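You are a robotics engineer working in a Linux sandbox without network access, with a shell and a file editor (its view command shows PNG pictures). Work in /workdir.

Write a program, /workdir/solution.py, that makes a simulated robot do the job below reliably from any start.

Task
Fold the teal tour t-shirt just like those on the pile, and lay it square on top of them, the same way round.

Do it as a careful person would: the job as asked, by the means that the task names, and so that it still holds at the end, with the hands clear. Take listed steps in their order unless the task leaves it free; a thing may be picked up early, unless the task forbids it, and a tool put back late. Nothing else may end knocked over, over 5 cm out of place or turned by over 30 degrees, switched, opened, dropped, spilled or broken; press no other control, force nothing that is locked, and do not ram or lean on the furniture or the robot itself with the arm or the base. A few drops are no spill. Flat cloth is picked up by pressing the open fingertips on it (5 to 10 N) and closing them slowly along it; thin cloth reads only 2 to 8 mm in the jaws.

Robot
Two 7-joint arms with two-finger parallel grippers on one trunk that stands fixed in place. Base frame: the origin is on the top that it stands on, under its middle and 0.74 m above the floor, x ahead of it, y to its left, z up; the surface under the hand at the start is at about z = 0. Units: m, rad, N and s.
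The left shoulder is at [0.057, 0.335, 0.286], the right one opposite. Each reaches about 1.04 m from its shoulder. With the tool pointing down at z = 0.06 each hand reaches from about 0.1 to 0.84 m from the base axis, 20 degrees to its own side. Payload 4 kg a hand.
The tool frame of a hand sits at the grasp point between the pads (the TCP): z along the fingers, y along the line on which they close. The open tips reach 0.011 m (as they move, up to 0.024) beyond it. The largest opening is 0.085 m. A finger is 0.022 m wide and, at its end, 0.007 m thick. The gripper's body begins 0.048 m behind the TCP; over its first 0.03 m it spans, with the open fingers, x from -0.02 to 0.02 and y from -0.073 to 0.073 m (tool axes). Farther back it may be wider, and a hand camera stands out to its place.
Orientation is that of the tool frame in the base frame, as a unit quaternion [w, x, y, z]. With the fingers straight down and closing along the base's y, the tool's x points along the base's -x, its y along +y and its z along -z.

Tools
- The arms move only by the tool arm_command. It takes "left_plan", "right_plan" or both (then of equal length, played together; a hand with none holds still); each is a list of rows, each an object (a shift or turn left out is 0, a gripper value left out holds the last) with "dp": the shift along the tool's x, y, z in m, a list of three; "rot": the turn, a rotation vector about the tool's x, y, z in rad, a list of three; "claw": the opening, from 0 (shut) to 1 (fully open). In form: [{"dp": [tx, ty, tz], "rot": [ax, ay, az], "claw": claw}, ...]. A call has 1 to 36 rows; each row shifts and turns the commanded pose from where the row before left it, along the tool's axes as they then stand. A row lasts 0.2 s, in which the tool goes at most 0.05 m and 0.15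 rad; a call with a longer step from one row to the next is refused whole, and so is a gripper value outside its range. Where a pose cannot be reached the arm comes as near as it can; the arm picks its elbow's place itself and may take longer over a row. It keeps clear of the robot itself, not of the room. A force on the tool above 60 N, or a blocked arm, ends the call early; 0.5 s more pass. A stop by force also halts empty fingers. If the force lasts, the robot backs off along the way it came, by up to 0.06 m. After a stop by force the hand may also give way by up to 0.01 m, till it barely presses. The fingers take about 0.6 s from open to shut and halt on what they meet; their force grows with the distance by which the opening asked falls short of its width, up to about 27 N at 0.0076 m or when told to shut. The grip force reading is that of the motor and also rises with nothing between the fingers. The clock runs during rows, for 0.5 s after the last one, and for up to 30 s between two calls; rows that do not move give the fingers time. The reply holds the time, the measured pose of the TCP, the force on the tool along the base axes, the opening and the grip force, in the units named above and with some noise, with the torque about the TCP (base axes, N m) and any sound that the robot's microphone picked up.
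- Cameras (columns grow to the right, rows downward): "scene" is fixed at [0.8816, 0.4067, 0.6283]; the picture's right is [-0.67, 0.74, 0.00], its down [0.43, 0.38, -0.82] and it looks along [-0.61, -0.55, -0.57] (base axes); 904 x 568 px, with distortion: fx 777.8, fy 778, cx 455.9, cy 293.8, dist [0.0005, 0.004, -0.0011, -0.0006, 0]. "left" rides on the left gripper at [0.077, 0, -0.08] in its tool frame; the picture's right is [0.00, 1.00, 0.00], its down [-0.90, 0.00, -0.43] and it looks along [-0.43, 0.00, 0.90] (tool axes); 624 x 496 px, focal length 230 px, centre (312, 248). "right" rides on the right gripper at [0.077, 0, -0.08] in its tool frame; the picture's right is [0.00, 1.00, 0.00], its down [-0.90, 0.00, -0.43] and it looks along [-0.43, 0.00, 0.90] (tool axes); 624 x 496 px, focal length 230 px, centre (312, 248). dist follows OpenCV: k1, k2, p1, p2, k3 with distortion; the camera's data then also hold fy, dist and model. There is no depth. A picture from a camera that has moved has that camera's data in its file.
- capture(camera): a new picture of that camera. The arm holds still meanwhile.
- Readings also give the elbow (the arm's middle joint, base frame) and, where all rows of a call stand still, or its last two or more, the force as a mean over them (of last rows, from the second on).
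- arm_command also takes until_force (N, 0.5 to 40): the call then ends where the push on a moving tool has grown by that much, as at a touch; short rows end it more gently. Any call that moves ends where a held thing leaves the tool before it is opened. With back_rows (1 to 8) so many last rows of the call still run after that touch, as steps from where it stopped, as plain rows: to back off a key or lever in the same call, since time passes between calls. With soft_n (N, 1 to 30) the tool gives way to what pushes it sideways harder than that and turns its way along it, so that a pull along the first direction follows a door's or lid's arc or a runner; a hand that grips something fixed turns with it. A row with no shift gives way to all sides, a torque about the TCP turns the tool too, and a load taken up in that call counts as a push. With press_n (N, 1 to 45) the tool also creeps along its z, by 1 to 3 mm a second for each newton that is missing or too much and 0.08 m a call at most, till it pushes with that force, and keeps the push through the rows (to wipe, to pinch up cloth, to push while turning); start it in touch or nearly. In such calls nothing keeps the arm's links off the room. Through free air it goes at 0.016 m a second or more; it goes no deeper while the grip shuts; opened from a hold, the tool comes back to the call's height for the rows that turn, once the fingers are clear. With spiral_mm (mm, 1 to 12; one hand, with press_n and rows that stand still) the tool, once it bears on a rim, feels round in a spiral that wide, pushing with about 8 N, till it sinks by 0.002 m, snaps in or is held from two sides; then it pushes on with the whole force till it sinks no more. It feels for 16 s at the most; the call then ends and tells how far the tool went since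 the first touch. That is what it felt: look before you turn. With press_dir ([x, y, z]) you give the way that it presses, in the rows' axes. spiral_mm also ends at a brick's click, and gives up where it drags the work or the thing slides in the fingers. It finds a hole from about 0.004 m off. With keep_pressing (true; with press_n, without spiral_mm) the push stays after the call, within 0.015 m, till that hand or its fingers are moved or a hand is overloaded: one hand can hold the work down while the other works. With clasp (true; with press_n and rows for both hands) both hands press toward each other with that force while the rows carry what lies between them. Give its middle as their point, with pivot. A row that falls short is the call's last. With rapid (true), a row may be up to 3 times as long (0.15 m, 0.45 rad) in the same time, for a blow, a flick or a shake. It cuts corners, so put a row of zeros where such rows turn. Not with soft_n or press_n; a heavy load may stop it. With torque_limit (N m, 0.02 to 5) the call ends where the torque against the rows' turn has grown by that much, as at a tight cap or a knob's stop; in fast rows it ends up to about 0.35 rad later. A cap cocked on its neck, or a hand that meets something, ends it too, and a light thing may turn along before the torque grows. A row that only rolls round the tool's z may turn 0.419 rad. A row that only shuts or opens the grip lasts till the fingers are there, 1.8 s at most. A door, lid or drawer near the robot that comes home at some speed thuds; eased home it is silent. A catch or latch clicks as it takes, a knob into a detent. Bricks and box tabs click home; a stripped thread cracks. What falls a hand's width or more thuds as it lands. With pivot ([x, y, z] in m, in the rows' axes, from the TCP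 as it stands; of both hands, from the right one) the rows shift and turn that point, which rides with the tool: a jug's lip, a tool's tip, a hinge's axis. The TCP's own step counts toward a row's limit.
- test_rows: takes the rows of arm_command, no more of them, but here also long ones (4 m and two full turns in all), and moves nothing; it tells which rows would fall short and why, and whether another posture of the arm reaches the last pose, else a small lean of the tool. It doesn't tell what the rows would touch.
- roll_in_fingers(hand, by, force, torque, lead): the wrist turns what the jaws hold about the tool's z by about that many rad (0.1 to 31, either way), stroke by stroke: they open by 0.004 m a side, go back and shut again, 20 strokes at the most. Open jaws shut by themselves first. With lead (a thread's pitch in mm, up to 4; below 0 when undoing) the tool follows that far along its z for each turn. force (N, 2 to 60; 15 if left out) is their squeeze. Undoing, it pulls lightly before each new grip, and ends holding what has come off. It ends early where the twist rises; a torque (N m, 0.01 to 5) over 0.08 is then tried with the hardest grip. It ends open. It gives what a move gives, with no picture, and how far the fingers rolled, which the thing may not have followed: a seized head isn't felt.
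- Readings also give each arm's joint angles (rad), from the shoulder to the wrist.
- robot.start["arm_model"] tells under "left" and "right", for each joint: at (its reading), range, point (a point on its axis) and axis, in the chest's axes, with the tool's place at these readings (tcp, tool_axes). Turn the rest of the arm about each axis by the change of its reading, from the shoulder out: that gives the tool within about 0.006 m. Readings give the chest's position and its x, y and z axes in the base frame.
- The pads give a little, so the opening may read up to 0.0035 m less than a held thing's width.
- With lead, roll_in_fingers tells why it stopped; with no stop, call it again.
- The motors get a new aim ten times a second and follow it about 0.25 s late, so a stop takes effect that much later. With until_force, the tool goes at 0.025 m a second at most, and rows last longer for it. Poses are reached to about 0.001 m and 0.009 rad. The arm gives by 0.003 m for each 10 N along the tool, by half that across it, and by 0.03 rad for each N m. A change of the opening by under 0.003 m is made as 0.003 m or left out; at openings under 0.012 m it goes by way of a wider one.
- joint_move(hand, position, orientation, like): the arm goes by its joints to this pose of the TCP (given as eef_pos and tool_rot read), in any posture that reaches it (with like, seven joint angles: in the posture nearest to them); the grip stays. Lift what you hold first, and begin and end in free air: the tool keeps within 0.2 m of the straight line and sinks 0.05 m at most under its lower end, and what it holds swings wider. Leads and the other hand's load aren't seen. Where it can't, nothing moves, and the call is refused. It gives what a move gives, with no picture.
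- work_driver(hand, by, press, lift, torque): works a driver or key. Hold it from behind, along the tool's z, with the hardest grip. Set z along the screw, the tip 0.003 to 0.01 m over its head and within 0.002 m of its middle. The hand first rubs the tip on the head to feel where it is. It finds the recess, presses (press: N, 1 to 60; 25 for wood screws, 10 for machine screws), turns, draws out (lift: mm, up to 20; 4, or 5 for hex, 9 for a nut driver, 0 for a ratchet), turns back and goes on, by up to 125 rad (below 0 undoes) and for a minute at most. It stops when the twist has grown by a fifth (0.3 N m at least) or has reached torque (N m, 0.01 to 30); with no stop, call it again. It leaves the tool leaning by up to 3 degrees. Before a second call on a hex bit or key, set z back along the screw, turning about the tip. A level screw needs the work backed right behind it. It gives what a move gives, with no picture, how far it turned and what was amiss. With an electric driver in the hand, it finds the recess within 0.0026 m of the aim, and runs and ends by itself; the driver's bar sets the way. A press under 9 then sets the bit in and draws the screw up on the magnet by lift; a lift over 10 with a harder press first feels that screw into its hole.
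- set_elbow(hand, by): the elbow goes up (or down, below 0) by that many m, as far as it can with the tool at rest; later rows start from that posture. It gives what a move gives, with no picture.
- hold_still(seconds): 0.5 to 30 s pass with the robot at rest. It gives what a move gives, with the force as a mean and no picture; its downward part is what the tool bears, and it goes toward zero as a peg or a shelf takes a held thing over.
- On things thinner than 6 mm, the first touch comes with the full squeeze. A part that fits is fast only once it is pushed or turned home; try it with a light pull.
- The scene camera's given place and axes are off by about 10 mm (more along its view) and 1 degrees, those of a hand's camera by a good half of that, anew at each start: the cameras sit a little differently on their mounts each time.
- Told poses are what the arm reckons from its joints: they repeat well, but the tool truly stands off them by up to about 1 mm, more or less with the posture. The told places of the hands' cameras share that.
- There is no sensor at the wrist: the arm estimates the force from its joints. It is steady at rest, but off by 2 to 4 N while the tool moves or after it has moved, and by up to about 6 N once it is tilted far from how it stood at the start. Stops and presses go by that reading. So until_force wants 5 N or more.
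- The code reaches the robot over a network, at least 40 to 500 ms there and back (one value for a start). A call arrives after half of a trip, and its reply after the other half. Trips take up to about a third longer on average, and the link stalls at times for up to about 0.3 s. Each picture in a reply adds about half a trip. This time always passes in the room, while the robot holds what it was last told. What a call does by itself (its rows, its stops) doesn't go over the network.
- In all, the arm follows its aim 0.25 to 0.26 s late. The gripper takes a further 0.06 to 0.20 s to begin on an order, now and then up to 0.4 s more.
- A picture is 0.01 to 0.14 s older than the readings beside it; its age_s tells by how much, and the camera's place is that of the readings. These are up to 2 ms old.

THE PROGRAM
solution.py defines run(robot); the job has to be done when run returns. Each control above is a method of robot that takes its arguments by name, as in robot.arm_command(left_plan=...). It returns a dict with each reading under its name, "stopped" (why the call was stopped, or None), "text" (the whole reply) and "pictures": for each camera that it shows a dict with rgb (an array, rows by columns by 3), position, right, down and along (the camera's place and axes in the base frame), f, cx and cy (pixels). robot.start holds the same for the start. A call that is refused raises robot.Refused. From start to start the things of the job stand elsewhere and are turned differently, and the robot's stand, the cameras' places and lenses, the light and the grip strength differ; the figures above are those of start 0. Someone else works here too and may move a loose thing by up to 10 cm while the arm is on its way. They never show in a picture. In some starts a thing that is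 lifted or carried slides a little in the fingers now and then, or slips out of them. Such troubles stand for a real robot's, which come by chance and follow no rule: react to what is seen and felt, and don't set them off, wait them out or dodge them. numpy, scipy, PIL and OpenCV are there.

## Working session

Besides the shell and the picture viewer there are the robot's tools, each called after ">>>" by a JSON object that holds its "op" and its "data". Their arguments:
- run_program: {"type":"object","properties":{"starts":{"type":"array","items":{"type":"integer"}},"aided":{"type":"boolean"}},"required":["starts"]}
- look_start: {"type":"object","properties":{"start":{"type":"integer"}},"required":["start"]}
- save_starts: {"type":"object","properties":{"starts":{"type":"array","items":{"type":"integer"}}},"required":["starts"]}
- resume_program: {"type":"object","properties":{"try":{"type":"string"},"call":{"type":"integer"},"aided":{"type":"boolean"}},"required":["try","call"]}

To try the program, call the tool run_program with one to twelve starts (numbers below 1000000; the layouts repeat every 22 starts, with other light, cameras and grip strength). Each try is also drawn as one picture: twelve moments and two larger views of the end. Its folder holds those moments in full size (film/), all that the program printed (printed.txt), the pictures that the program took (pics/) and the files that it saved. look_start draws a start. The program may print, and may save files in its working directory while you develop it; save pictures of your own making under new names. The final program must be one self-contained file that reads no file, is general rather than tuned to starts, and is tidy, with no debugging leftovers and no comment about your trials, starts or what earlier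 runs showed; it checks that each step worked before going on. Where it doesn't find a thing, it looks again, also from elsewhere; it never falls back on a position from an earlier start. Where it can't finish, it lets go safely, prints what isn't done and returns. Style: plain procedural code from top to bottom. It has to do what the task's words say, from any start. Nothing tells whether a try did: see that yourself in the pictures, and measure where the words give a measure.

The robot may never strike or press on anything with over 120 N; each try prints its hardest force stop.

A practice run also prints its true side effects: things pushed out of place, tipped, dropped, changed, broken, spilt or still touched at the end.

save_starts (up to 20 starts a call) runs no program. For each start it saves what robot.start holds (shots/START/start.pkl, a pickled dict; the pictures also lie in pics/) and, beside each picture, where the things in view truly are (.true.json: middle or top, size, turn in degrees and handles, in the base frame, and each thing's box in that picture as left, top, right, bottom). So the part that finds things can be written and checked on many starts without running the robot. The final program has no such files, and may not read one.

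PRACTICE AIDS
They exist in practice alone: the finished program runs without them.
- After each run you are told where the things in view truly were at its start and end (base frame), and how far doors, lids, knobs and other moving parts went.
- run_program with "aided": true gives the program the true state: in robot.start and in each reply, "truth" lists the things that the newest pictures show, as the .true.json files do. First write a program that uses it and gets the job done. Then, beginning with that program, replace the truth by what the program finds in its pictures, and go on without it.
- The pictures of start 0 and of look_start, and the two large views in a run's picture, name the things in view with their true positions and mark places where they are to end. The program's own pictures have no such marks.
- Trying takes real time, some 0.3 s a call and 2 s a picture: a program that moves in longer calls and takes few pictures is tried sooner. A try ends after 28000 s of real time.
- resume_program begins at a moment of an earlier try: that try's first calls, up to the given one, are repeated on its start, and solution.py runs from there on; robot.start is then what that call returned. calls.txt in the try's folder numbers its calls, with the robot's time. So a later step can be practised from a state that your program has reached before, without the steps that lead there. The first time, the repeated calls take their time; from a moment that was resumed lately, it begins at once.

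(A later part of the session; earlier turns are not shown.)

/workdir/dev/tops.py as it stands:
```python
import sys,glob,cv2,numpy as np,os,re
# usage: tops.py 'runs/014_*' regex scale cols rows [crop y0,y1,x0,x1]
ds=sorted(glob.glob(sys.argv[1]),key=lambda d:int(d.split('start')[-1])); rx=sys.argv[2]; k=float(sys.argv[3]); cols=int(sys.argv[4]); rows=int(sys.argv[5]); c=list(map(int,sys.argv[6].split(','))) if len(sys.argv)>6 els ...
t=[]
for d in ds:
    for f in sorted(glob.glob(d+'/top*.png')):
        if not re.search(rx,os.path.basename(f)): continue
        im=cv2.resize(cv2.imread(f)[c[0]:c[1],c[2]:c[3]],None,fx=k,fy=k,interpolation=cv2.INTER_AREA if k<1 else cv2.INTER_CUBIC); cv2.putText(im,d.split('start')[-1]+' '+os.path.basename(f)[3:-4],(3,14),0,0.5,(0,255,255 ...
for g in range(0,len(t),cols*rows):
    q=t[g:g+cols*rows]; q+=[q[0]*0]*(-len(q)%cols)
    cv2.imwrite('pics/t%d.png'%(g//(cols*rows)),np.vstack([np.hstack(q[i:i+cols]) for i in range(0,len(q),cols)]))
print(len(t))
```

>>> {"op": "run_program", "data": {"starts": [66,67,69,70,72,73,74,76,78,82,86,285], "aided": true}}

```text
start 66: the program ran to its end; ended at 399 s after 140 calls; force stops 0; side effects: none; picture: runs/016_start66/film.png
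truly, at the start (base frame, m): teal tour t-shirt middle [0.553, -0.042, 0.041], its own corners (two of the hem, then the upper outer ends) [[0.442, -0.131, 0.002], [0.538, -0.032, 0.001], [0.57, -0.156, 0.003], [0.449, -0.057, 0.001]], the middle of its top edge [0.637, 0.07, 0.009], 13% lying open; folded tour t-shirt middle [0.694, -0.292, 0.049], turned 118.0 degrees; folded tour t-shirt middle [0.686, -0.293, 0.029], turned 119.0 degrees; folded tour t-shirt middle [0.687, -0.302, 0.009], turned 116.0 degrees
truly, at the end (base frame, m): teal tour t-shirt middle [0.437, -0.151, 0.017], its own corners (two of the hem, then the upper outer ends) [[0.433, -0.042, 0.009], [0.12, 0.124, 0.001], [0.636, 0.113, 0.002], [0.493, -0.533, 0.01]], the middle of its top edge [0.689, -0.228, 0.061], 68% lying open
The shirt is not folded neatly on the pile: the collar does not come to lie open

start 67: the program ran to its end; ended at 395 s after 134 calls; force stops 0; side effects: w tee is still touched; picture: runs/016_start67/film.png
truly, at the start (base frame, m): teal tour t-shirt middle [0.488, 0.022, 0.041], its own corners (two of the hem, then the upper outer ends) [[0.358, -0.038, 0.002], [0.476, 0.036, 0.001], [0.477, -0.093, 0.003], [0.384, 0.033, 0.001]], the middle of its top edge [0.597, 0.11, 0.009], 13% lying open; folded tour t-shirt middle [0.681, -0.306, 0.049], turned 126.0 degrees; folded tour t-shirt middle [0.666, -0.302, 0.029], turned 127.0 degrees; folded tour t-shirt middle [0.668, -0.312, 0.009], turned 124.0 degrees
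truly, at the end (base frame, m): teal tour t-shirt middle [0.269, -0.066, 0.397], its own corners (two of the hem, then the upper outer ends) [[0.429, -0.194, 0.042], [0.142, 0.052, 0.041], [0.076, 0.102, 0.515], [0.45, -0.212, 0.507]], the middle of its top edge [0.243, -0.085, 0.586], 14% lying open
   S["reply"] = S["robot"].arm_command(**{h + "_plan": plans[h][i:i + 36] for h in hands}, **options)
                 ~~~~~~~~~~~~~~~~~~~~~~^^^^^^^^^^^^^^^^^^^^^^^^^^^^^^^^^^^^^^^^^^^^^^^^^^^^^^^^^^^^^^^
  File "solution.py", line 1072, in arm_command
    if time.time() - D['t0'] > WALL: raise TimeoutError('wall')
                                     ^^^^^^^^^^^^^^^^^^^^^^^^^^
TimeoutError: wall

start 69: the program ran to its end; ended at 361 s after 126 calls; force stops 0; side effects: none; picture: runs/016_start69/film.png
truly, at the start (base frame, m): teal tour t-shirt middle [0.47, 0.103, 0.041], its own corners (two of the hem, then the upper outer ends) [[0.337, 0.153, 0.002], [0.472, 0.121, 0.001], [0.381, 0.031, 0.003], [0.405, 0.185, 0.001]], the middle of its top edge [0.61, 0.087, 0.009], 13% lying open; folded tour t-shirt middle [0.357, -0.24, 0.049], turned 95.0 degrees; folded tour t-shirt middle [0.348, -0.243, 0.029], turned 97.0 degrees; folded tour t-shirt middle [0.343, -0.246, 0.009], turned 94.0 degrees
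truly, at the end (base frame, m): teal tour t-shirt middle [0.403, -0.269, 0.071], its own corners (two of the hem, then the upper outer ends) [[0.453, -0.223, 0.06], [0.485, -0.293, 0.07], [0.316, -0.322, 0.074], [0.299, -0.259, 0.06]], the middle of its top edge [0.166, -0.255, 0.048], 31% lying open
The shirt lies folded on the pile.

start 70: the program ran to its end; ended at 502 s after 177 calls; force stops 0; side effects: w tee is still touched; picture: runs/016_start70/film.png
truly, at the start (base frame, m): teal tour t-shirt middle [0.571, 0.041, 0.041], its own corners (two of the hem, then the upper outer ends) [[0.437, -0.006, 0.002], [0.56, 0.056, 0.001], [0.549, -0.072, 0.003], [0.468, 0.062, 0.001]], the middle of its top edge [0.688, 0.119, 0.009], 13% lying open; folded tour t-shirt middle [0.787, -0.262, 0.049], turned 144.0 degrees; folded tour t-shirt middle [0.78, -0.268, 0.029], turned 145.0 degrees
truly, at the end (base frame, m): teal tour t-shirt middle [0.304, 0.131, 0.022], its own corners (two of the hem, then the upper outer ends) [[0.5, -0.034, 0.002], [0.296, -0.286, 0.081], [0.512, 0.094, 0.001], [0.29, 0.458, 0.006]], the middle of its top edge [0.294, 0.369, 0.015], 43% lying open
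   S["reply"] = S["robot"].arm_command(**{h + "_plan": plans[h][i:i + 36] for h in hands}, **options)
                 ~~~~~~~~~~~~~~~~~~~~~~^^^^^^^^^^^^^^^^^^^^^^^^^^^^^^^^^^^^^^^^^^^^^^^^^^^^^^^^^^^^^^^
  File "solution.py", line 1072, in arm_command
    if time.time() - D['t0'] > WALL: raise TimeoutError('wall')
                                     ^^^^^^^^^^^^^^^^^^^^^^^^^^
TimeoutError: wall

start 72: the program ran to its end; ended at 348 s after 121 calls; force stops 0; side effects: none; picture: runs/016_start72/film.png
truly, at the start (base frame, m): teal tour t-shirt middle [0.442, -0.002, 0.041], its own corners (two of the hem, then the upper outer ends) [[0.304, 0.035, 0.002], [0.441, 0.016, 0.001], [0.359, -0.083, 0.003], [0.369, 0.074, 0.001]], the middle of its top edge [0.582, -0.004, 0.009], 13% lying open; folded tour t-shirt middle [0.453, -0.36, 0.049], turned 91.0 degrees; folded tour t-shirt middle [0.444, -0.357, 0.029], turned 92.0 degrees; folded tour t-shirt middle [0.437, -0.36, 0.009], turned 90.0 degrees
truly, at the end (base frame, m): teal tour t-shirt middle [0.518, -0.203, 0.044], its own corners (two of the hem, then the upper outer ends) [[0.414, 0.013, 0.003], [0.537, 0.17, 0.002], [0.364, -0.213, 0.025], [0.49, -0.461, 0.06]], the middle of its top edge [0.487, -0.471, 0.063], 42% lying open
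The shirt is not folded neatly on the pile: the collar does not come to lie open

start 73: the program ran to its end; ended at 398 s after 140 calls; force stops 0; side effects: none; picture: runs/016_start73/film.png
truly, at the start (base frame, m): teal tour t-shirt middle [0.511, -0.109, 0.041], its own corners (two of the hem, then the upper outer ends) [[0.402, -0.201, 0.002], [0.496, -0.099, 0.001], [0.531, -0.223, 0.003], [0.408, -0.126, 0.001]], the middle of its top edge [0.594, 0.005, 0.009], 13% lying open; folded tour t-shirt middle [0.687, -0.375, 0.049], turned 118.0 degrees
truly, at the end (base frame, m): teal tour t-shirt middle [0.429, -0.008, 0.013], its own corners (two of the hem, then the upper outer ends) [[0.395, -0.191, 0.002], [0.383, 0.208, 0.002], [0.256, 0.121, 0.001], [0.56, -0.201, 0.001]], the middle of its top edge [0.465, -0.095, 0.006], 38% lying open
The shirt is not folded neatly on the pile: the collar does not lie open, or the fold across is not straight

start 74: the program ran to its end; ended at 441 s after 158 calls; force stops 0; side effects: w tee is still touched; picture: runs/016_start74/film.png
truly, at the start (base frame, m): teal tour t-shirt middle [0.291, 0.044, 0.041], its own corners (two of the hem, then the upper outer ends) [[0.151, 0.017, 0.002], [0.282, 0.06, 0.001], [0.252, -0.065, 0.003], [0.192, 0.08, 0.001]], the middle of its top edge [0.418, 0.103, 0.009], 13% lying open; folded tour t-shirt middle [0.576, -0.244, 0.049], turned 144.0 degrees; folded tour t-shirt middle [0.569, -0.25, 0.029], turned 145.0 degrees; folded tour t-shirt middle [0.572, -0.26, 0.009], turned 142.0 degrees
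truly, at the end (base frame, m): teal tour t-shirt middle [0.626, -0.23, 0.074], its own corners (two of the hem, then the upper outer ends) [[0.653, -0.17, 0.062], [0.677, -0.108, 0.083], [0.598, -0.347, 0.089], [0.59, -0.327, 0.06]], the middle of its top edge [0.505, -0.372, 0.06], 29% lying open; folded tour t-shirt middle [0.576, -0.244, 0.049], turned 144.0 degrees; folded tour t-shirt middle [0.569, -0.25, 0.029], turned 145.0 degrees; folded tour t-shirt middle [0.572, -0.26, 0.009], turned 142.0 degrees
   S["reply"] = S["robot"].arm_command(**{h + "_plan": plans[h][i:i + 36] for h in hands}, **options)
                 ~~~~~~~~~~~~~~~~~~~~~~^^^^^^^^^^^^^^^^^^^^^^^^^^^^^^^^^^^^^^^^^^^^^^^^^^^^^^^^^^^^^^^
  File "solution.py", line 1072, in arm_command
    if time.time() - D['t0'] > WALL: raise TimeoutError('wall')
                                     ^^^^^^^^^^^^^^^^^^^^^^^^^^
TimeoutError: wall

start 76: the program ran to its end; ended at 417 s after 146 calls; force stops 0; side effects: w tee is still touched; picture: runs/016_start76/film.png
truly, at the start (base frame, m): teal tour t-shirt middle [0.474, 0.032, 0.041], its own corners (two of the hem, then the upper outer ends) [[0.37, -0.066, 0.002], [0.458, 0.041, 0.001], [0.5, -0.081, 0.003], [0.372, 0.009, 0.001]], the middle of its top edge [0.55, 0.15, 0.009], 13% lying open; folded tour t-shirt middle [0.616, -0.246, 0.049], turned 131.0 degrees; folded tour t-shirt middle [0.603, -0.247, 0.029], turned 132.0 degrees; folded tour t-shirt middle [0.601, -0.253, 0.009], turned 130.0 degrees
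truly, at the end (base frame, m): teal tour t-shirt middle [0.649, -0.249, 0.071], its own corners (two of the hem, then the upper outer ends) [[0.594, -0.321, 0.075], [0.572, -0.299, 0.074], [0.623, -0.309, 0.076], [0.571, -0.317, 0.06]], the middle of its top edge [0.521, -0.34, 0.06], 30% lying open; folded tour t-shirt middle [0.616, -0.246, 0.049], turned 131.0 degrees; folded tour t-shirt middle [0.603, -0.247, 0.029], turned 132.0 degrees; folded tour t-shirt middle [0.601, -0.253, 0.009], turned 130.0 degrees
   S["reply"] = S["robot"].arm_command(**{h + "_plan": plans[h][i:i + 36] for h in hands}, **options)
                 ~~~~~~~~~~~~~~~~~~~~~~^^^^^^^^^^^^^^^^^^^^^^^^^^^^^^^^^^^^^^^^^^^^^^^^^^^^^^^^^^^^^^^
  File "solution.py", line 1072, in arm_command
    if time.time() - D['t0'] > WALL: raise TimeoutError('wall')
                                     ^^^^^^^^^^^^^^^^^^^^^^^^^^
TimeoutError: wall

start 78: the program ran to its end; ended at 450 s after 161 calls; force stops 0; side effects: w tee is still touched; picture: runs/016_start78/film.png
truly, at the start (base frame, m): teal tour t-shirt middle [0.425, 0.015, 0.041], its own corners (two of the hem, then the upper outer ends) [[0.312, 0.103, 0.002], [0.432, 0.033, 0.001], [0.318, -0.028, 0.003], [0.387, 0.113, 0.001]], the middle of its top edge [0.554, -0.041, 0.009], 13% lying open; folded tour t-shirt middle [0.437, -0.31, 0.049], turned 84.0 degrees; folded tour t-shirt middle [0.427, -0.298, 0.029], turned 85.0 degrees; folded tour t-shirt middle [0.422, -0.301, 0.009], turned 82.0 degrees
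truly, at the end (base frame, m): teal tour t-shirt middle [0.403, 0.195, 0.094], its own corners (two of the hem, then the upper outer ends) [[0.485, 0.399, 0.032], [0.391, 0.408, 0.42], [0.357, 0.212, 0.001], [0.456, 0.034, 0.001]], the middle of its top edge [0.394, -0.018, 0.001], 23% lying open; folded tour t-shirt middle [0.437, -0.31, 0.049], turned 84.0 degrees; folded tour t-shirt middle [0.427, -0.298, 0.029], turned 85.0 degrees; folded tour t-shirt middle [0.422, -0.301, 0.009], turned 82.0 degrees
   S["reply"] = S["robot"].arm_command(**{h + "_plan": plans[h][i:i + 36] for h in hands}, **options)
                 ~~~~~~~~~~~~~~~~~~~~~~^^^^^^^^^^^^^^^^^^^^^^^^^^^^^^^^^^^^^^^^^^^^^^^^^^^^^^^^^^^^^^^
  File "solution.py", line 1072, in arm_command
    if time.time() - D['t0'] > WALL: raise TimeoutError('wall')
                                     ^^^^^^^^^^^^^^^^^^^^^^^^^^
TimeoutError: wall

start 82: the program ran to its end; ended at 438 s after 150 calls; force stops 0; side effects: w tee is still touched; picture: runs/016_start82/film.png
truly, at the start (base frame, m): teal tour t-shirt middle [0.495, 0.059, 0.041], its own corners (two of the hem, then the upper outer ends) [[0.372, -0.012, 0.002], [0.482, 0.071, 0.001], [0.494, -0.057, 0.003], [0.39, 0.061, 0.001]], the middle of its top edge [0.596, 0.156, 0.009], 13% lying open; folded tour t-shirt middle [0.627, -0.29, 0.049], turned 139.0 degrees; folded tour t-shirt middle [0.621, -0.297, 0.029], turned 140.0 degrees; folded tour t-shirt middle [0.62, -0.303, 0.009], turned 138.0 degrees
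truly, at the end (base frame, m): teal tour t-shirt middle [0.43, -0.151, 0.115], its own corners (two of the hem, then the upper outer ends) [[0.338, -0.129, 0.021], [0.322, 0.014, 0.002], [0.508, 0.078, 0.004], [0.41, -0.309, 0.435]], the middle of its top edge [0.453, -0.254, 0.079], 20% lying open; folded tour t-shirt middle [0.627, -0.29, 0.049], turned 139.0 degrees; folded tour t-shirt middle [0.621, -0.297, 0.029], turned 140.0 degrees; folded tour t-shirt middle [0.62, -0.303, 0.009], turned 138.0 degrees
   S["reply"] = S["robot"].arm_command(**{h + "_plan": plans[h][i:i + 36] for h in hands}, **options)
                 ~~~~~~~~~~~~~~~~~~~~~~^^^^^^^^^^^^^^^^^^^^^^^^^^^^^^^^^^^^^^^^^^^^^^^^^^^^^^^^^^^^^^^
  File "solution.py", line 1072, in arm_command
    if time.time() - D['t0'] > WALL: raise TimeoutError('wall')
                                     ^^^^^^^^^^^^^^^^^^^^^^^^^^
TimeoutError: wall

start 86: the program ran to its end; ended at 431 s after 147 calls; force stops 0; side effects: none; picture: runs/016_start86/film.png
truly, at the start (base frame, m): teal tour t-shirt middle [0.522, -0.247, 0.041], its own corners (two of the hem, then the upper outer ends) [[0.419, -0.345, 0.002], [0.506, -0.238, 0.001], [0.549, -0.359, 0.003], [0.42, -0.27, 0.001]], the middle of its top edge [0.597, -0.128, 0.009], 13% lying open
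truly, at the end (base frame, m): teal tour t-shirt middle [0.782, -0.397, 0.068], its own corners (two of the hem, then the upper outer ends) [[0.782, -0.34, 0.061], [0.845, -0.407, 0.072], [0.671, -0.47, 0.06], [0.721, -0.405, 0.06]], the middle of its top edge [0.654, -0.541, 0.061], 29% lying open
The shirt lies folded on the pile.

start 285: the program ran to its end; ended at 454 s after 152 calls; force stops 0; side effects: w tee is still touched; picture: runs/016_start285/film.png
truly, at the start (base frame, m): teal tour t-shirt middle [0.622, -0.396, 0.041], its own corners (two of the hem, then the upper outer ends) [[0.484, -0.358, 0.002], [0.621, -0.377, 0.001], [0.539, -0.476, 0.003], [0.549, -0.32, 0.001]], the middle of its top edge [0.762, -0.399, 0.009], 13% lying open; folded tour t-shirt middle [0.536, -0.707, 0.049], turned 94.0 degrees; folded tour t-shirt middle [0.527, -0.709, 0.029], turned 95.0 degrees; folded tour t-shirt middle [0.521, -0.712, 0.009], turned 93.0 degrees
truly, at the end (base frame, m): teal tour t-shirt middle [0.441, -0.548, 0.074], its own corners (two of the hem, then the upper outer ends) [[0.505, -0.559, 0.027], [0.549, -0.587, 0.071], [0.304, -0.535, 0.001], [0.37, -0.538, 0.007]], the middle of its top edge [0.288, -0.514, 0.059], 26% lying open; folded tour t-shirt middle [0.536, -0.707, 0.049], turned 94.0 degrees; folded tour t-shirt middle [0.527, -0.709, 0.029], turned 95.0 degrees; folded tour t-shirt middle [0.521, -0.712, 0.009], turned 93.0 degrees
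   S["reply"] = S["robot"].arm_command(**{h + "_plan": plans[h][i:i + 36] for h in hands}, **options)
                 ~~~~~~~~~~~~~~~~~~~~~~^^^^^^^^^^^^^^^^^^^^^^^^^^^^^^^^^^^^^^^^^^^^^^^^^^^^^^^^^^^^^^^
  File "solution.py", line 1072, in arm_command
    if time.time() - D['t0'] > WALL: raise TimeoutError('wall')
                                     ^^^^^^^^^^^^^^^^^^^^^^^^^^
TimeoutError: wall
```

```bash
cd /workdir; for d in $(ls -d runs/016_* | sort -t t -k3 -n); do echo "#### $d"; grep -h "MISHAP\|LINE\|COLLAR\|SPREAD\|TEXT\|REFUSED" $d/log.txt | cut -c1-170; done; python3 dev/tops.py 'runs/016_*' lay_between 0.6 6 5
```

```text
#### runs/016_start66
  MISHAP hang stopped in row 8 (right hand): the held thing left the tool; the commanded pose is now the measured one
  LINE left 1 [[0.595, -0.282], [-0.977, 0.213]] held ['u0 0.00', 'h0 0.02']
  COLLAR 0.0024 [0.436, 0.001, -1.029, 0.511, 0.447, 0.928]
  LINE left 1 [[0.595, -0.282], [-0.977, 0.213]] held ['u0 0.00', 'h0 0.02']
  COLLAR 0.0034 [0.439, 0.017, -1.053, 0.489, 0.433, 0.879]
   TEXT time: 316.3 left_eef_pos: [0.8211, -0.1112, 0.136] left_tool_rot: [0.087, -0.626, 0.736, -0.243] left_contact_force: [1.7, 0.1, 0.9] left_wrist_torque: [-0.02, 0.
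  LINE right -1 [[0.63, -0.415], [-0.866, 0.5]] held ['u0 0.01', 'u1 0.01']
  COLLAR 0.0072 [0.189, -0.352, -0.454, 0.31, 1.466, 0.955]
  LINE left -1 [[0.315, -0.203], [0.892, 0.452]] held ['h1 0.02', 'u1 0.02']
  COLLAR 0.0066 [0.655, -0.152, 2.046, 0.154, 1.36, 0.914]
  MISHAP spread the collar does not come to lie open
#### runs/016_start67
   TEXT time: 131.1 left_eef_pos: [0.7165, 0.0048, 0.138] left_tool_rot: [0.01, -0.657, 0.754, -0.022] left_contact_force: [-1.7, 1.0, -1.1] left_wrist_torque: [-0.12, -0
  LINE left 1 [[0.603, -0.318], [-0.964, 0.266]] held ['u0 0.10', 'h0 0.03']
  COLLAR 0.0046 [0.498, -0.081, -0.901, 0.525, 0.372, 1.028]
  LINE right 1 [[0.088, 0.225], [0.997, 0.08]] held ['u1 0.10', 'h1 0.01']
  COLLAR 0.0073 [0.341, 0.295, 3.592, 1.193, 0.348, 0.723]
   TEXT time: 263.9 left_eef_pos: [0.7237, 0.0314, 0.1384] left_tool_rot: [0.004, 0.985, -0.172, 0.017] left_contact_force: [-0.6, 1.4, -0.5] left_wrist_torque: [-0.29, -
  LINE left 1 [[0.603, -0.318], [-0.964, 0.266]] held ['u1 0.14', 'h1 0.04']
  COLLAR 0.0061 [0.452, -0.532, 0.4, 0.596, 0.64, 1.073]
   TEXT time: 329.3 left_eef_pos: [0.7221, 0.0281, 0.1369] left_tool_rot: [0.004, 0.943, -0.333, 0.016] left_contact_force: [-0.5, 3.2, -0.3] left_wrist_torque: [-0.35, -
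  LINE left 1 [[0.603, -0.318], [-0.964, 0.266]] held ['u0 0.01', 'h0 0.02']
  COLLAR 0.0020 [0.379, -0.016, -0.961, 0.544, 0.44, 0.942]
  SPREAD side 1
#### runs/016_start69
  LINE right 1 [[0.157, 0.373], [0.985, 0.174]] held ['h0 0.03', 'u0 0.01']
  COLLAR 0.0019 [0.422, 0.213, 2.619, 0.466, 0.43, 0.933]
  SPREAD side -1
  COLLAR 0.0031 [0.595, 0.247, 3.173, 0.569, 0.127, 1.026]
#### runs/016_start70
   TEXT time: 157.2 left_eef_pos: [0.7345, 0.0157, 0.1408] left_tool_rot: [0.031, 0.911, 0.41, 0.032] left_contact_force: [0.1, -0.8, -0.4] left_wrist_torque: [0.25, 0.17
  LINE left 1 [[0.64, -0.317], [-0.977, 0.213]] held ['u1 0.09', 'h1 0.07']
  MISHAP measure_pile the pile can't be made out
  MISHAP measure_pile the pile can't be made out
  MISHAP measure_pile the pile can't be made out
  LINE left 1 [[0.648, -0.203], [-0.991, -0.134]] held ['u1 0.05', 'h1 0.01']
  COLLAR 0.0022 [0.496, 0.064, -0.71, 0.517, 0.434, 1.021]
  LINE left -1 [[0.123, -0.238], [0.993, -0.12]] held ['u1 0.05', 'h1 0.02']
  COLLAR 0.0044 [0.25, 0.039, 3.852, 0.399, 0.186, 0.916]
#### runs/016_start72
  LINE right 1 [[0.175, 0.26], [0.991, 0.134]] held ['h1 0.03', 'u0 0.15']
  COLLAR 0.0053 [0.305, 0.1, 2.915, 0.546, 0.447, 0.76]
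  LINE left -1 [[0.235, -0.135], [0.997, -0.08]] held ['h1 0.19', 'u1 0.14']
  COLLAR 0.0083 [0.443, 0.096, 3.894, 0.688, 0.379, 0.515]
  LINE left -1 [[0.235, -0.135], [0.997, -0.08]] held ['h0 0.09', 'u0 0.02']
  COLLAR 0.0068 [0.441, 0.012, 3.96, 0.625, -0.099, 1.048]
  LINE left 1 [[0.595, -0.15], [-0.999, 0.04]] held ['h1 0.05', 'u1 0.14']
  COLLAR 0.0059 [0.469, 0.069, -0.547, 0.135, -0.422, 0.61]
  MISHAP spread the collar does not come to lie open
#### runs/016_start73
   TEXT time: 131.7 left_eef_pos: [0.7435, -0.091, 0.1328] left_tool_rot: [0.084, -0.34, 0.931, -0.105] left_contact_force: [0.2, 1.1, -0.4] left_wrist_torque: [-0.03, 0.
  LINE left 1 [[0.587, -0.395], [-0.909, 0.416]] held ['u0 0.17', 'h1 0.00']
  COLLAR 0.0048 [0.58, -0.1, -1.063, 0.894, 0.166, 1.004]
  LINE left -1 [[0.288, -0.222], [0.94, 0.342]] held ['u0 0.01', 'h0 0.02']
  COLLAR 0.0023 [0.483, 0.089, 4.269, 0.494, 0.455, 0.94]
   TEXT time: 274.7 left_eef_pos: [0.7516, -0.054, 0.1336] left_tool_rot: [0.021, 0.942, -0.314, 0.114] left_contact_force: [0.4, 1.6, -1.2] left_wrist_torque: [-0.16, 0.
  LINE left 1 [[0.595, -0.387], [-0.925, 0.379]] held ['u0 0.01', 'h0 0.02']
  COLLAR 0.0025 [0.497, -0.087, -1.218, 0.622, 0.525, 0.947]
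  SPREAD side 1
  COLLAR 0.0230 [0.62, -0.06, 0.356, 2.868, -0.93, 1.01]
  MISHAP halved_frame the collar does not lie open, or the fold across is not straight
#### runs/016_start74
  LINE left 1 [[0.508, -0.343], [-0.94, 0.342]] held ['u1 0.12', 'h1 0.07']
  COLLAR 0.0054 [0.316, -0.398, -0.459, -0.014, 1.116, 1.049]
  LINE left 1 [[0.508, -0.343], [-0.94, 0.342]] held ['h0 0.01', 'u0 0.03']
  COLLAR 0.0042 [0.475, -0.49, 2.951, 0.282, 1.159, 1.004]
   TEXT time: 247.4 left_eef_pos: [0.7782, -0.1416, 0.1364] left_tool_rot: [0.102, -0.486, 0.845, -0.2] left_contact_force: [0.1, 0.9, 1.6] left_wrist_torque: [0.2, -0.21
  LINE right -1 [[0.542, -0.423], [-0.791, 0.612]] held ['h1 0.00', 'u1 0.02']
  COLLAR 0.0026 [0.168, -0.421, 0.103, 0.488, 0.609, 0.933]
  SPREAD side 1
  COLLAR 0.0026 [0.124, -0.068, 0.425, 0.484, 0.411, 0.91]
#### runs/016_start76
  LINE left 1 [[0.552, -0.238], [-0.991, 0.134]] held ['h0 0.02', 'u0 0.02']
  COLLAR 0.0033 [0.304, -0.442, 0.644, 0.464, 0.526, 0.839]
  LINE right -1 [[0.587, -0.17], [-0.991, 0.134]] held ['h1 0.02', 'u1 0.01']
  COLLAR 0.0019 [0.245, -0.366, 0.595, 0.513, 0.652, 0.966]
  SPREAD side 1
  COLLAR 0.0019 [0.273, -0.049, 0.965, 0.513, 0.514, 0.965]
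  MISHAP pinch the fingers caught too little cloth
#### runs/016_start78
  LINE right 1 [[0.175, 0.278], [0.991, 0.134]] held ['h1 0.03', 'u1 0.16']
  COLLAR 0.0042 [0.355, 0.532, 4.217, 1.218, 0.106, 0.992]
  LINE left 1 [[0.587, -0.152], [-0.997, 0.08]] held ['h0 0.01', 'u0 0.09']
  COLLAR 0.0050 [0.377, 0.11, -0.697, 0.661, 0.897, 0.675]
  LINE left -1 [[0.237, -0.125], [0.999, -0.04]] held ['h1 0.16', 'u0 0.18']
  COLLAR 0.0067 [0.443, 0.081, 3.979, 0.879, 0.397, 0.689]
  LINE left -1 [[0.237, -0.125], [0.999, -0.04]] held ['h0 0.04', 'u0 0.03']
  COLLAR 0.0054 [0.41, 0.071, 4.01, 1.037, 0.16, 0.622]
  MISHAP spread the collar does not come to lie open
  LINE right 1 [[0.175, 0.278], [0.991, 0.134]] held ['h0 0.02', 'u0 0.08']
  COLLAR 0.0064 [0.412, 0.362, 3.232, 0.326, 0.925, 0.649]
#### runs/016_start82
   TEXT time: 141.4 left_eef_pos: [0.6909, -0.0675, 0.1381] left_tool_rot: [0.02, 0.996, -0.08, 0.041] left_contact_force: [-2.1, 0.9, 0.2] left_wrist_torque: [-0.2, -0.2
  LINE left 1 [[0.568, -0.343], [-0.94, 0.342]] held ['u1 0.05', 'u0 0.09']
  COLLAR 0.0037 [0.339, -0.416, 0.559, 0.631, -0.262, 0.959]
   TEXT time: 206.0 left_eef_pos: [0.8049, -0.1534, 0.1378] left_tool_rot: [0.121, -0.49, 0.828, -0.244] left_contact_force: [-1.1, 1.6, 0.3] left_wrist_torque: [-0.2, -0
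  LINE right -1 [[0.587, -0.448], [-0.823, 0.568]] held ['u0 0.02', 'h0 0.03']
  COLLAR 0.0052 [0.364, -0.161, -1.053, 0.643, 0.455, 0.941]
   TEXT time: 231.5 left_eef_pos: [0.2046, -0.3587, 0.1021] left_tool_rot: [0.001, -0.087, 0.996, -0.002] left_contact_force: [-1.5, 0.1, 1.4] left_wrist_torque: [-0.03, 
   TEXT time: 232.4 left_eef_pos: [0.2046, -0.359, 0.1024] left_tool_rot: [0.001, -0.087, 0.996, -0.002] left_contact_force: [-1.4, 0.2, 1.5] left_wrist_torque: [-0.05, -
   TEXT time: 233.4 left_eef_pos: [0.2043, -0.3583, 0.1305] left_tool_rot: [0.003, -0.087, 0.996, -0.021] left_contact_force: [-1.5, 0.6, 0.9] left_wrist_torque: [-0.17, 
  MISHAP hang the shirt does not hang from the hand
   TEXT time: 322.9 left_eef_pos: [0.7141, -0.0059, 0.1348] left_tool_rot: [0.009, -0.668, 0.744, -0.027] left_contact_force: [-2.8, 0.7, -0.4] left_wrist_torque: [-0.27,
  LINE left 1 [[0.568, -0.343], [-0.94, 0.342]] held ['u0 0.11', 'h0 0.03']
  COLLAR 0.0092 [0.423, -0.54, -0.126, 0.5, 0.679, 0.523]
  LINE right 1 [[0.062, 0.207], [0.996, 0.094]] held ['u0 0.05', 'h0 0.03']
  COLLAR 0.0053 [0.199, 0.388, 3.733, 0.635, 0.496, 0.771]
#### runs/016_start86
   TEXT time: 141.5 left_eef_pos: [0.3554, -0.0934, 0.5725] left_tool_rot: [-0.035, -0.615, 0.75, -0.242] left_contact_force: [1.0, -5.5, 2.2] left_wrist_torque: [0.78, 0
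   TEXT time: 151.2 left_eef_pos: [0.6367, -0.0924, 0.1531] left_tool_rot: [0.0, -0.635, 0.772, -0.002] left_contact_force: [0.8, -1.9, 1.1] left_wrist_torque: [0.29, 0.1
  LINE left 1 [[0.63, -0.457], [-0.999, -0.055]] held ['h0 0.02', 'u0 0.02']
  COLLAR 0.0022 [0.439, -0.74, 0.934, 0.428, 0.309, 0.959]
   TEXT time: 225.2 left_eef_pos: [0.8198, -0.17, 0.1475] left_tool_rot: [0.106, -0.566, 0.764, -0.292] left_contact_force: [1.2, -2.9, 0.5] left_wrist_torque: [0.25, 0.1
  LINE right -1 [[0.603, -0.465], [-0.823, 0.568]] held ['h1 0.02', 'u1 0.01']
  COLLAR 0.0022 [0.255, -0.519, 0.132, 0.518, 0.533, 0.96]
  SPREAD side 1
  COLLAR 0.0013 [0.242, -0.27, 0.431, 0.537, 0.426, 0.976]
#### runs/016_start285
  MISHAP hang stopped in row 7 (left hand): the held thing left the tool; the commanded pose is now the measured one
  LINE left 1 [[0.64, -0.205], [-0.999, 0.04]] held ['u1 0.01', 'h1 0.02']
  COLLAR 0.0042 [0.361, 0.045, -0.86, 0.349, 0.623, 0.743]
  LINE left 1 [[0.64, -0.205], [-0.999, 0.04]] held ['u0 0.02', 'h0 0.03']
  COLLAR 0.0017 [0.359, 0.057, -0.711, 0.738, 0.437, 0.98]
  LINE left 1 [[0.64, -0.205], [-0.999, 0.04]] held ['u0 0.03', 'h0 0.03']
  COLLAR 0.0016 [0.404, 0.067, -0.765, 0.577, 0.443, 0.979]
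  SPREAD side 1
  COLLAR 0.0029 [0.474, -0.095, 1.136, -0.15, 0.229, 1.037]
37
```

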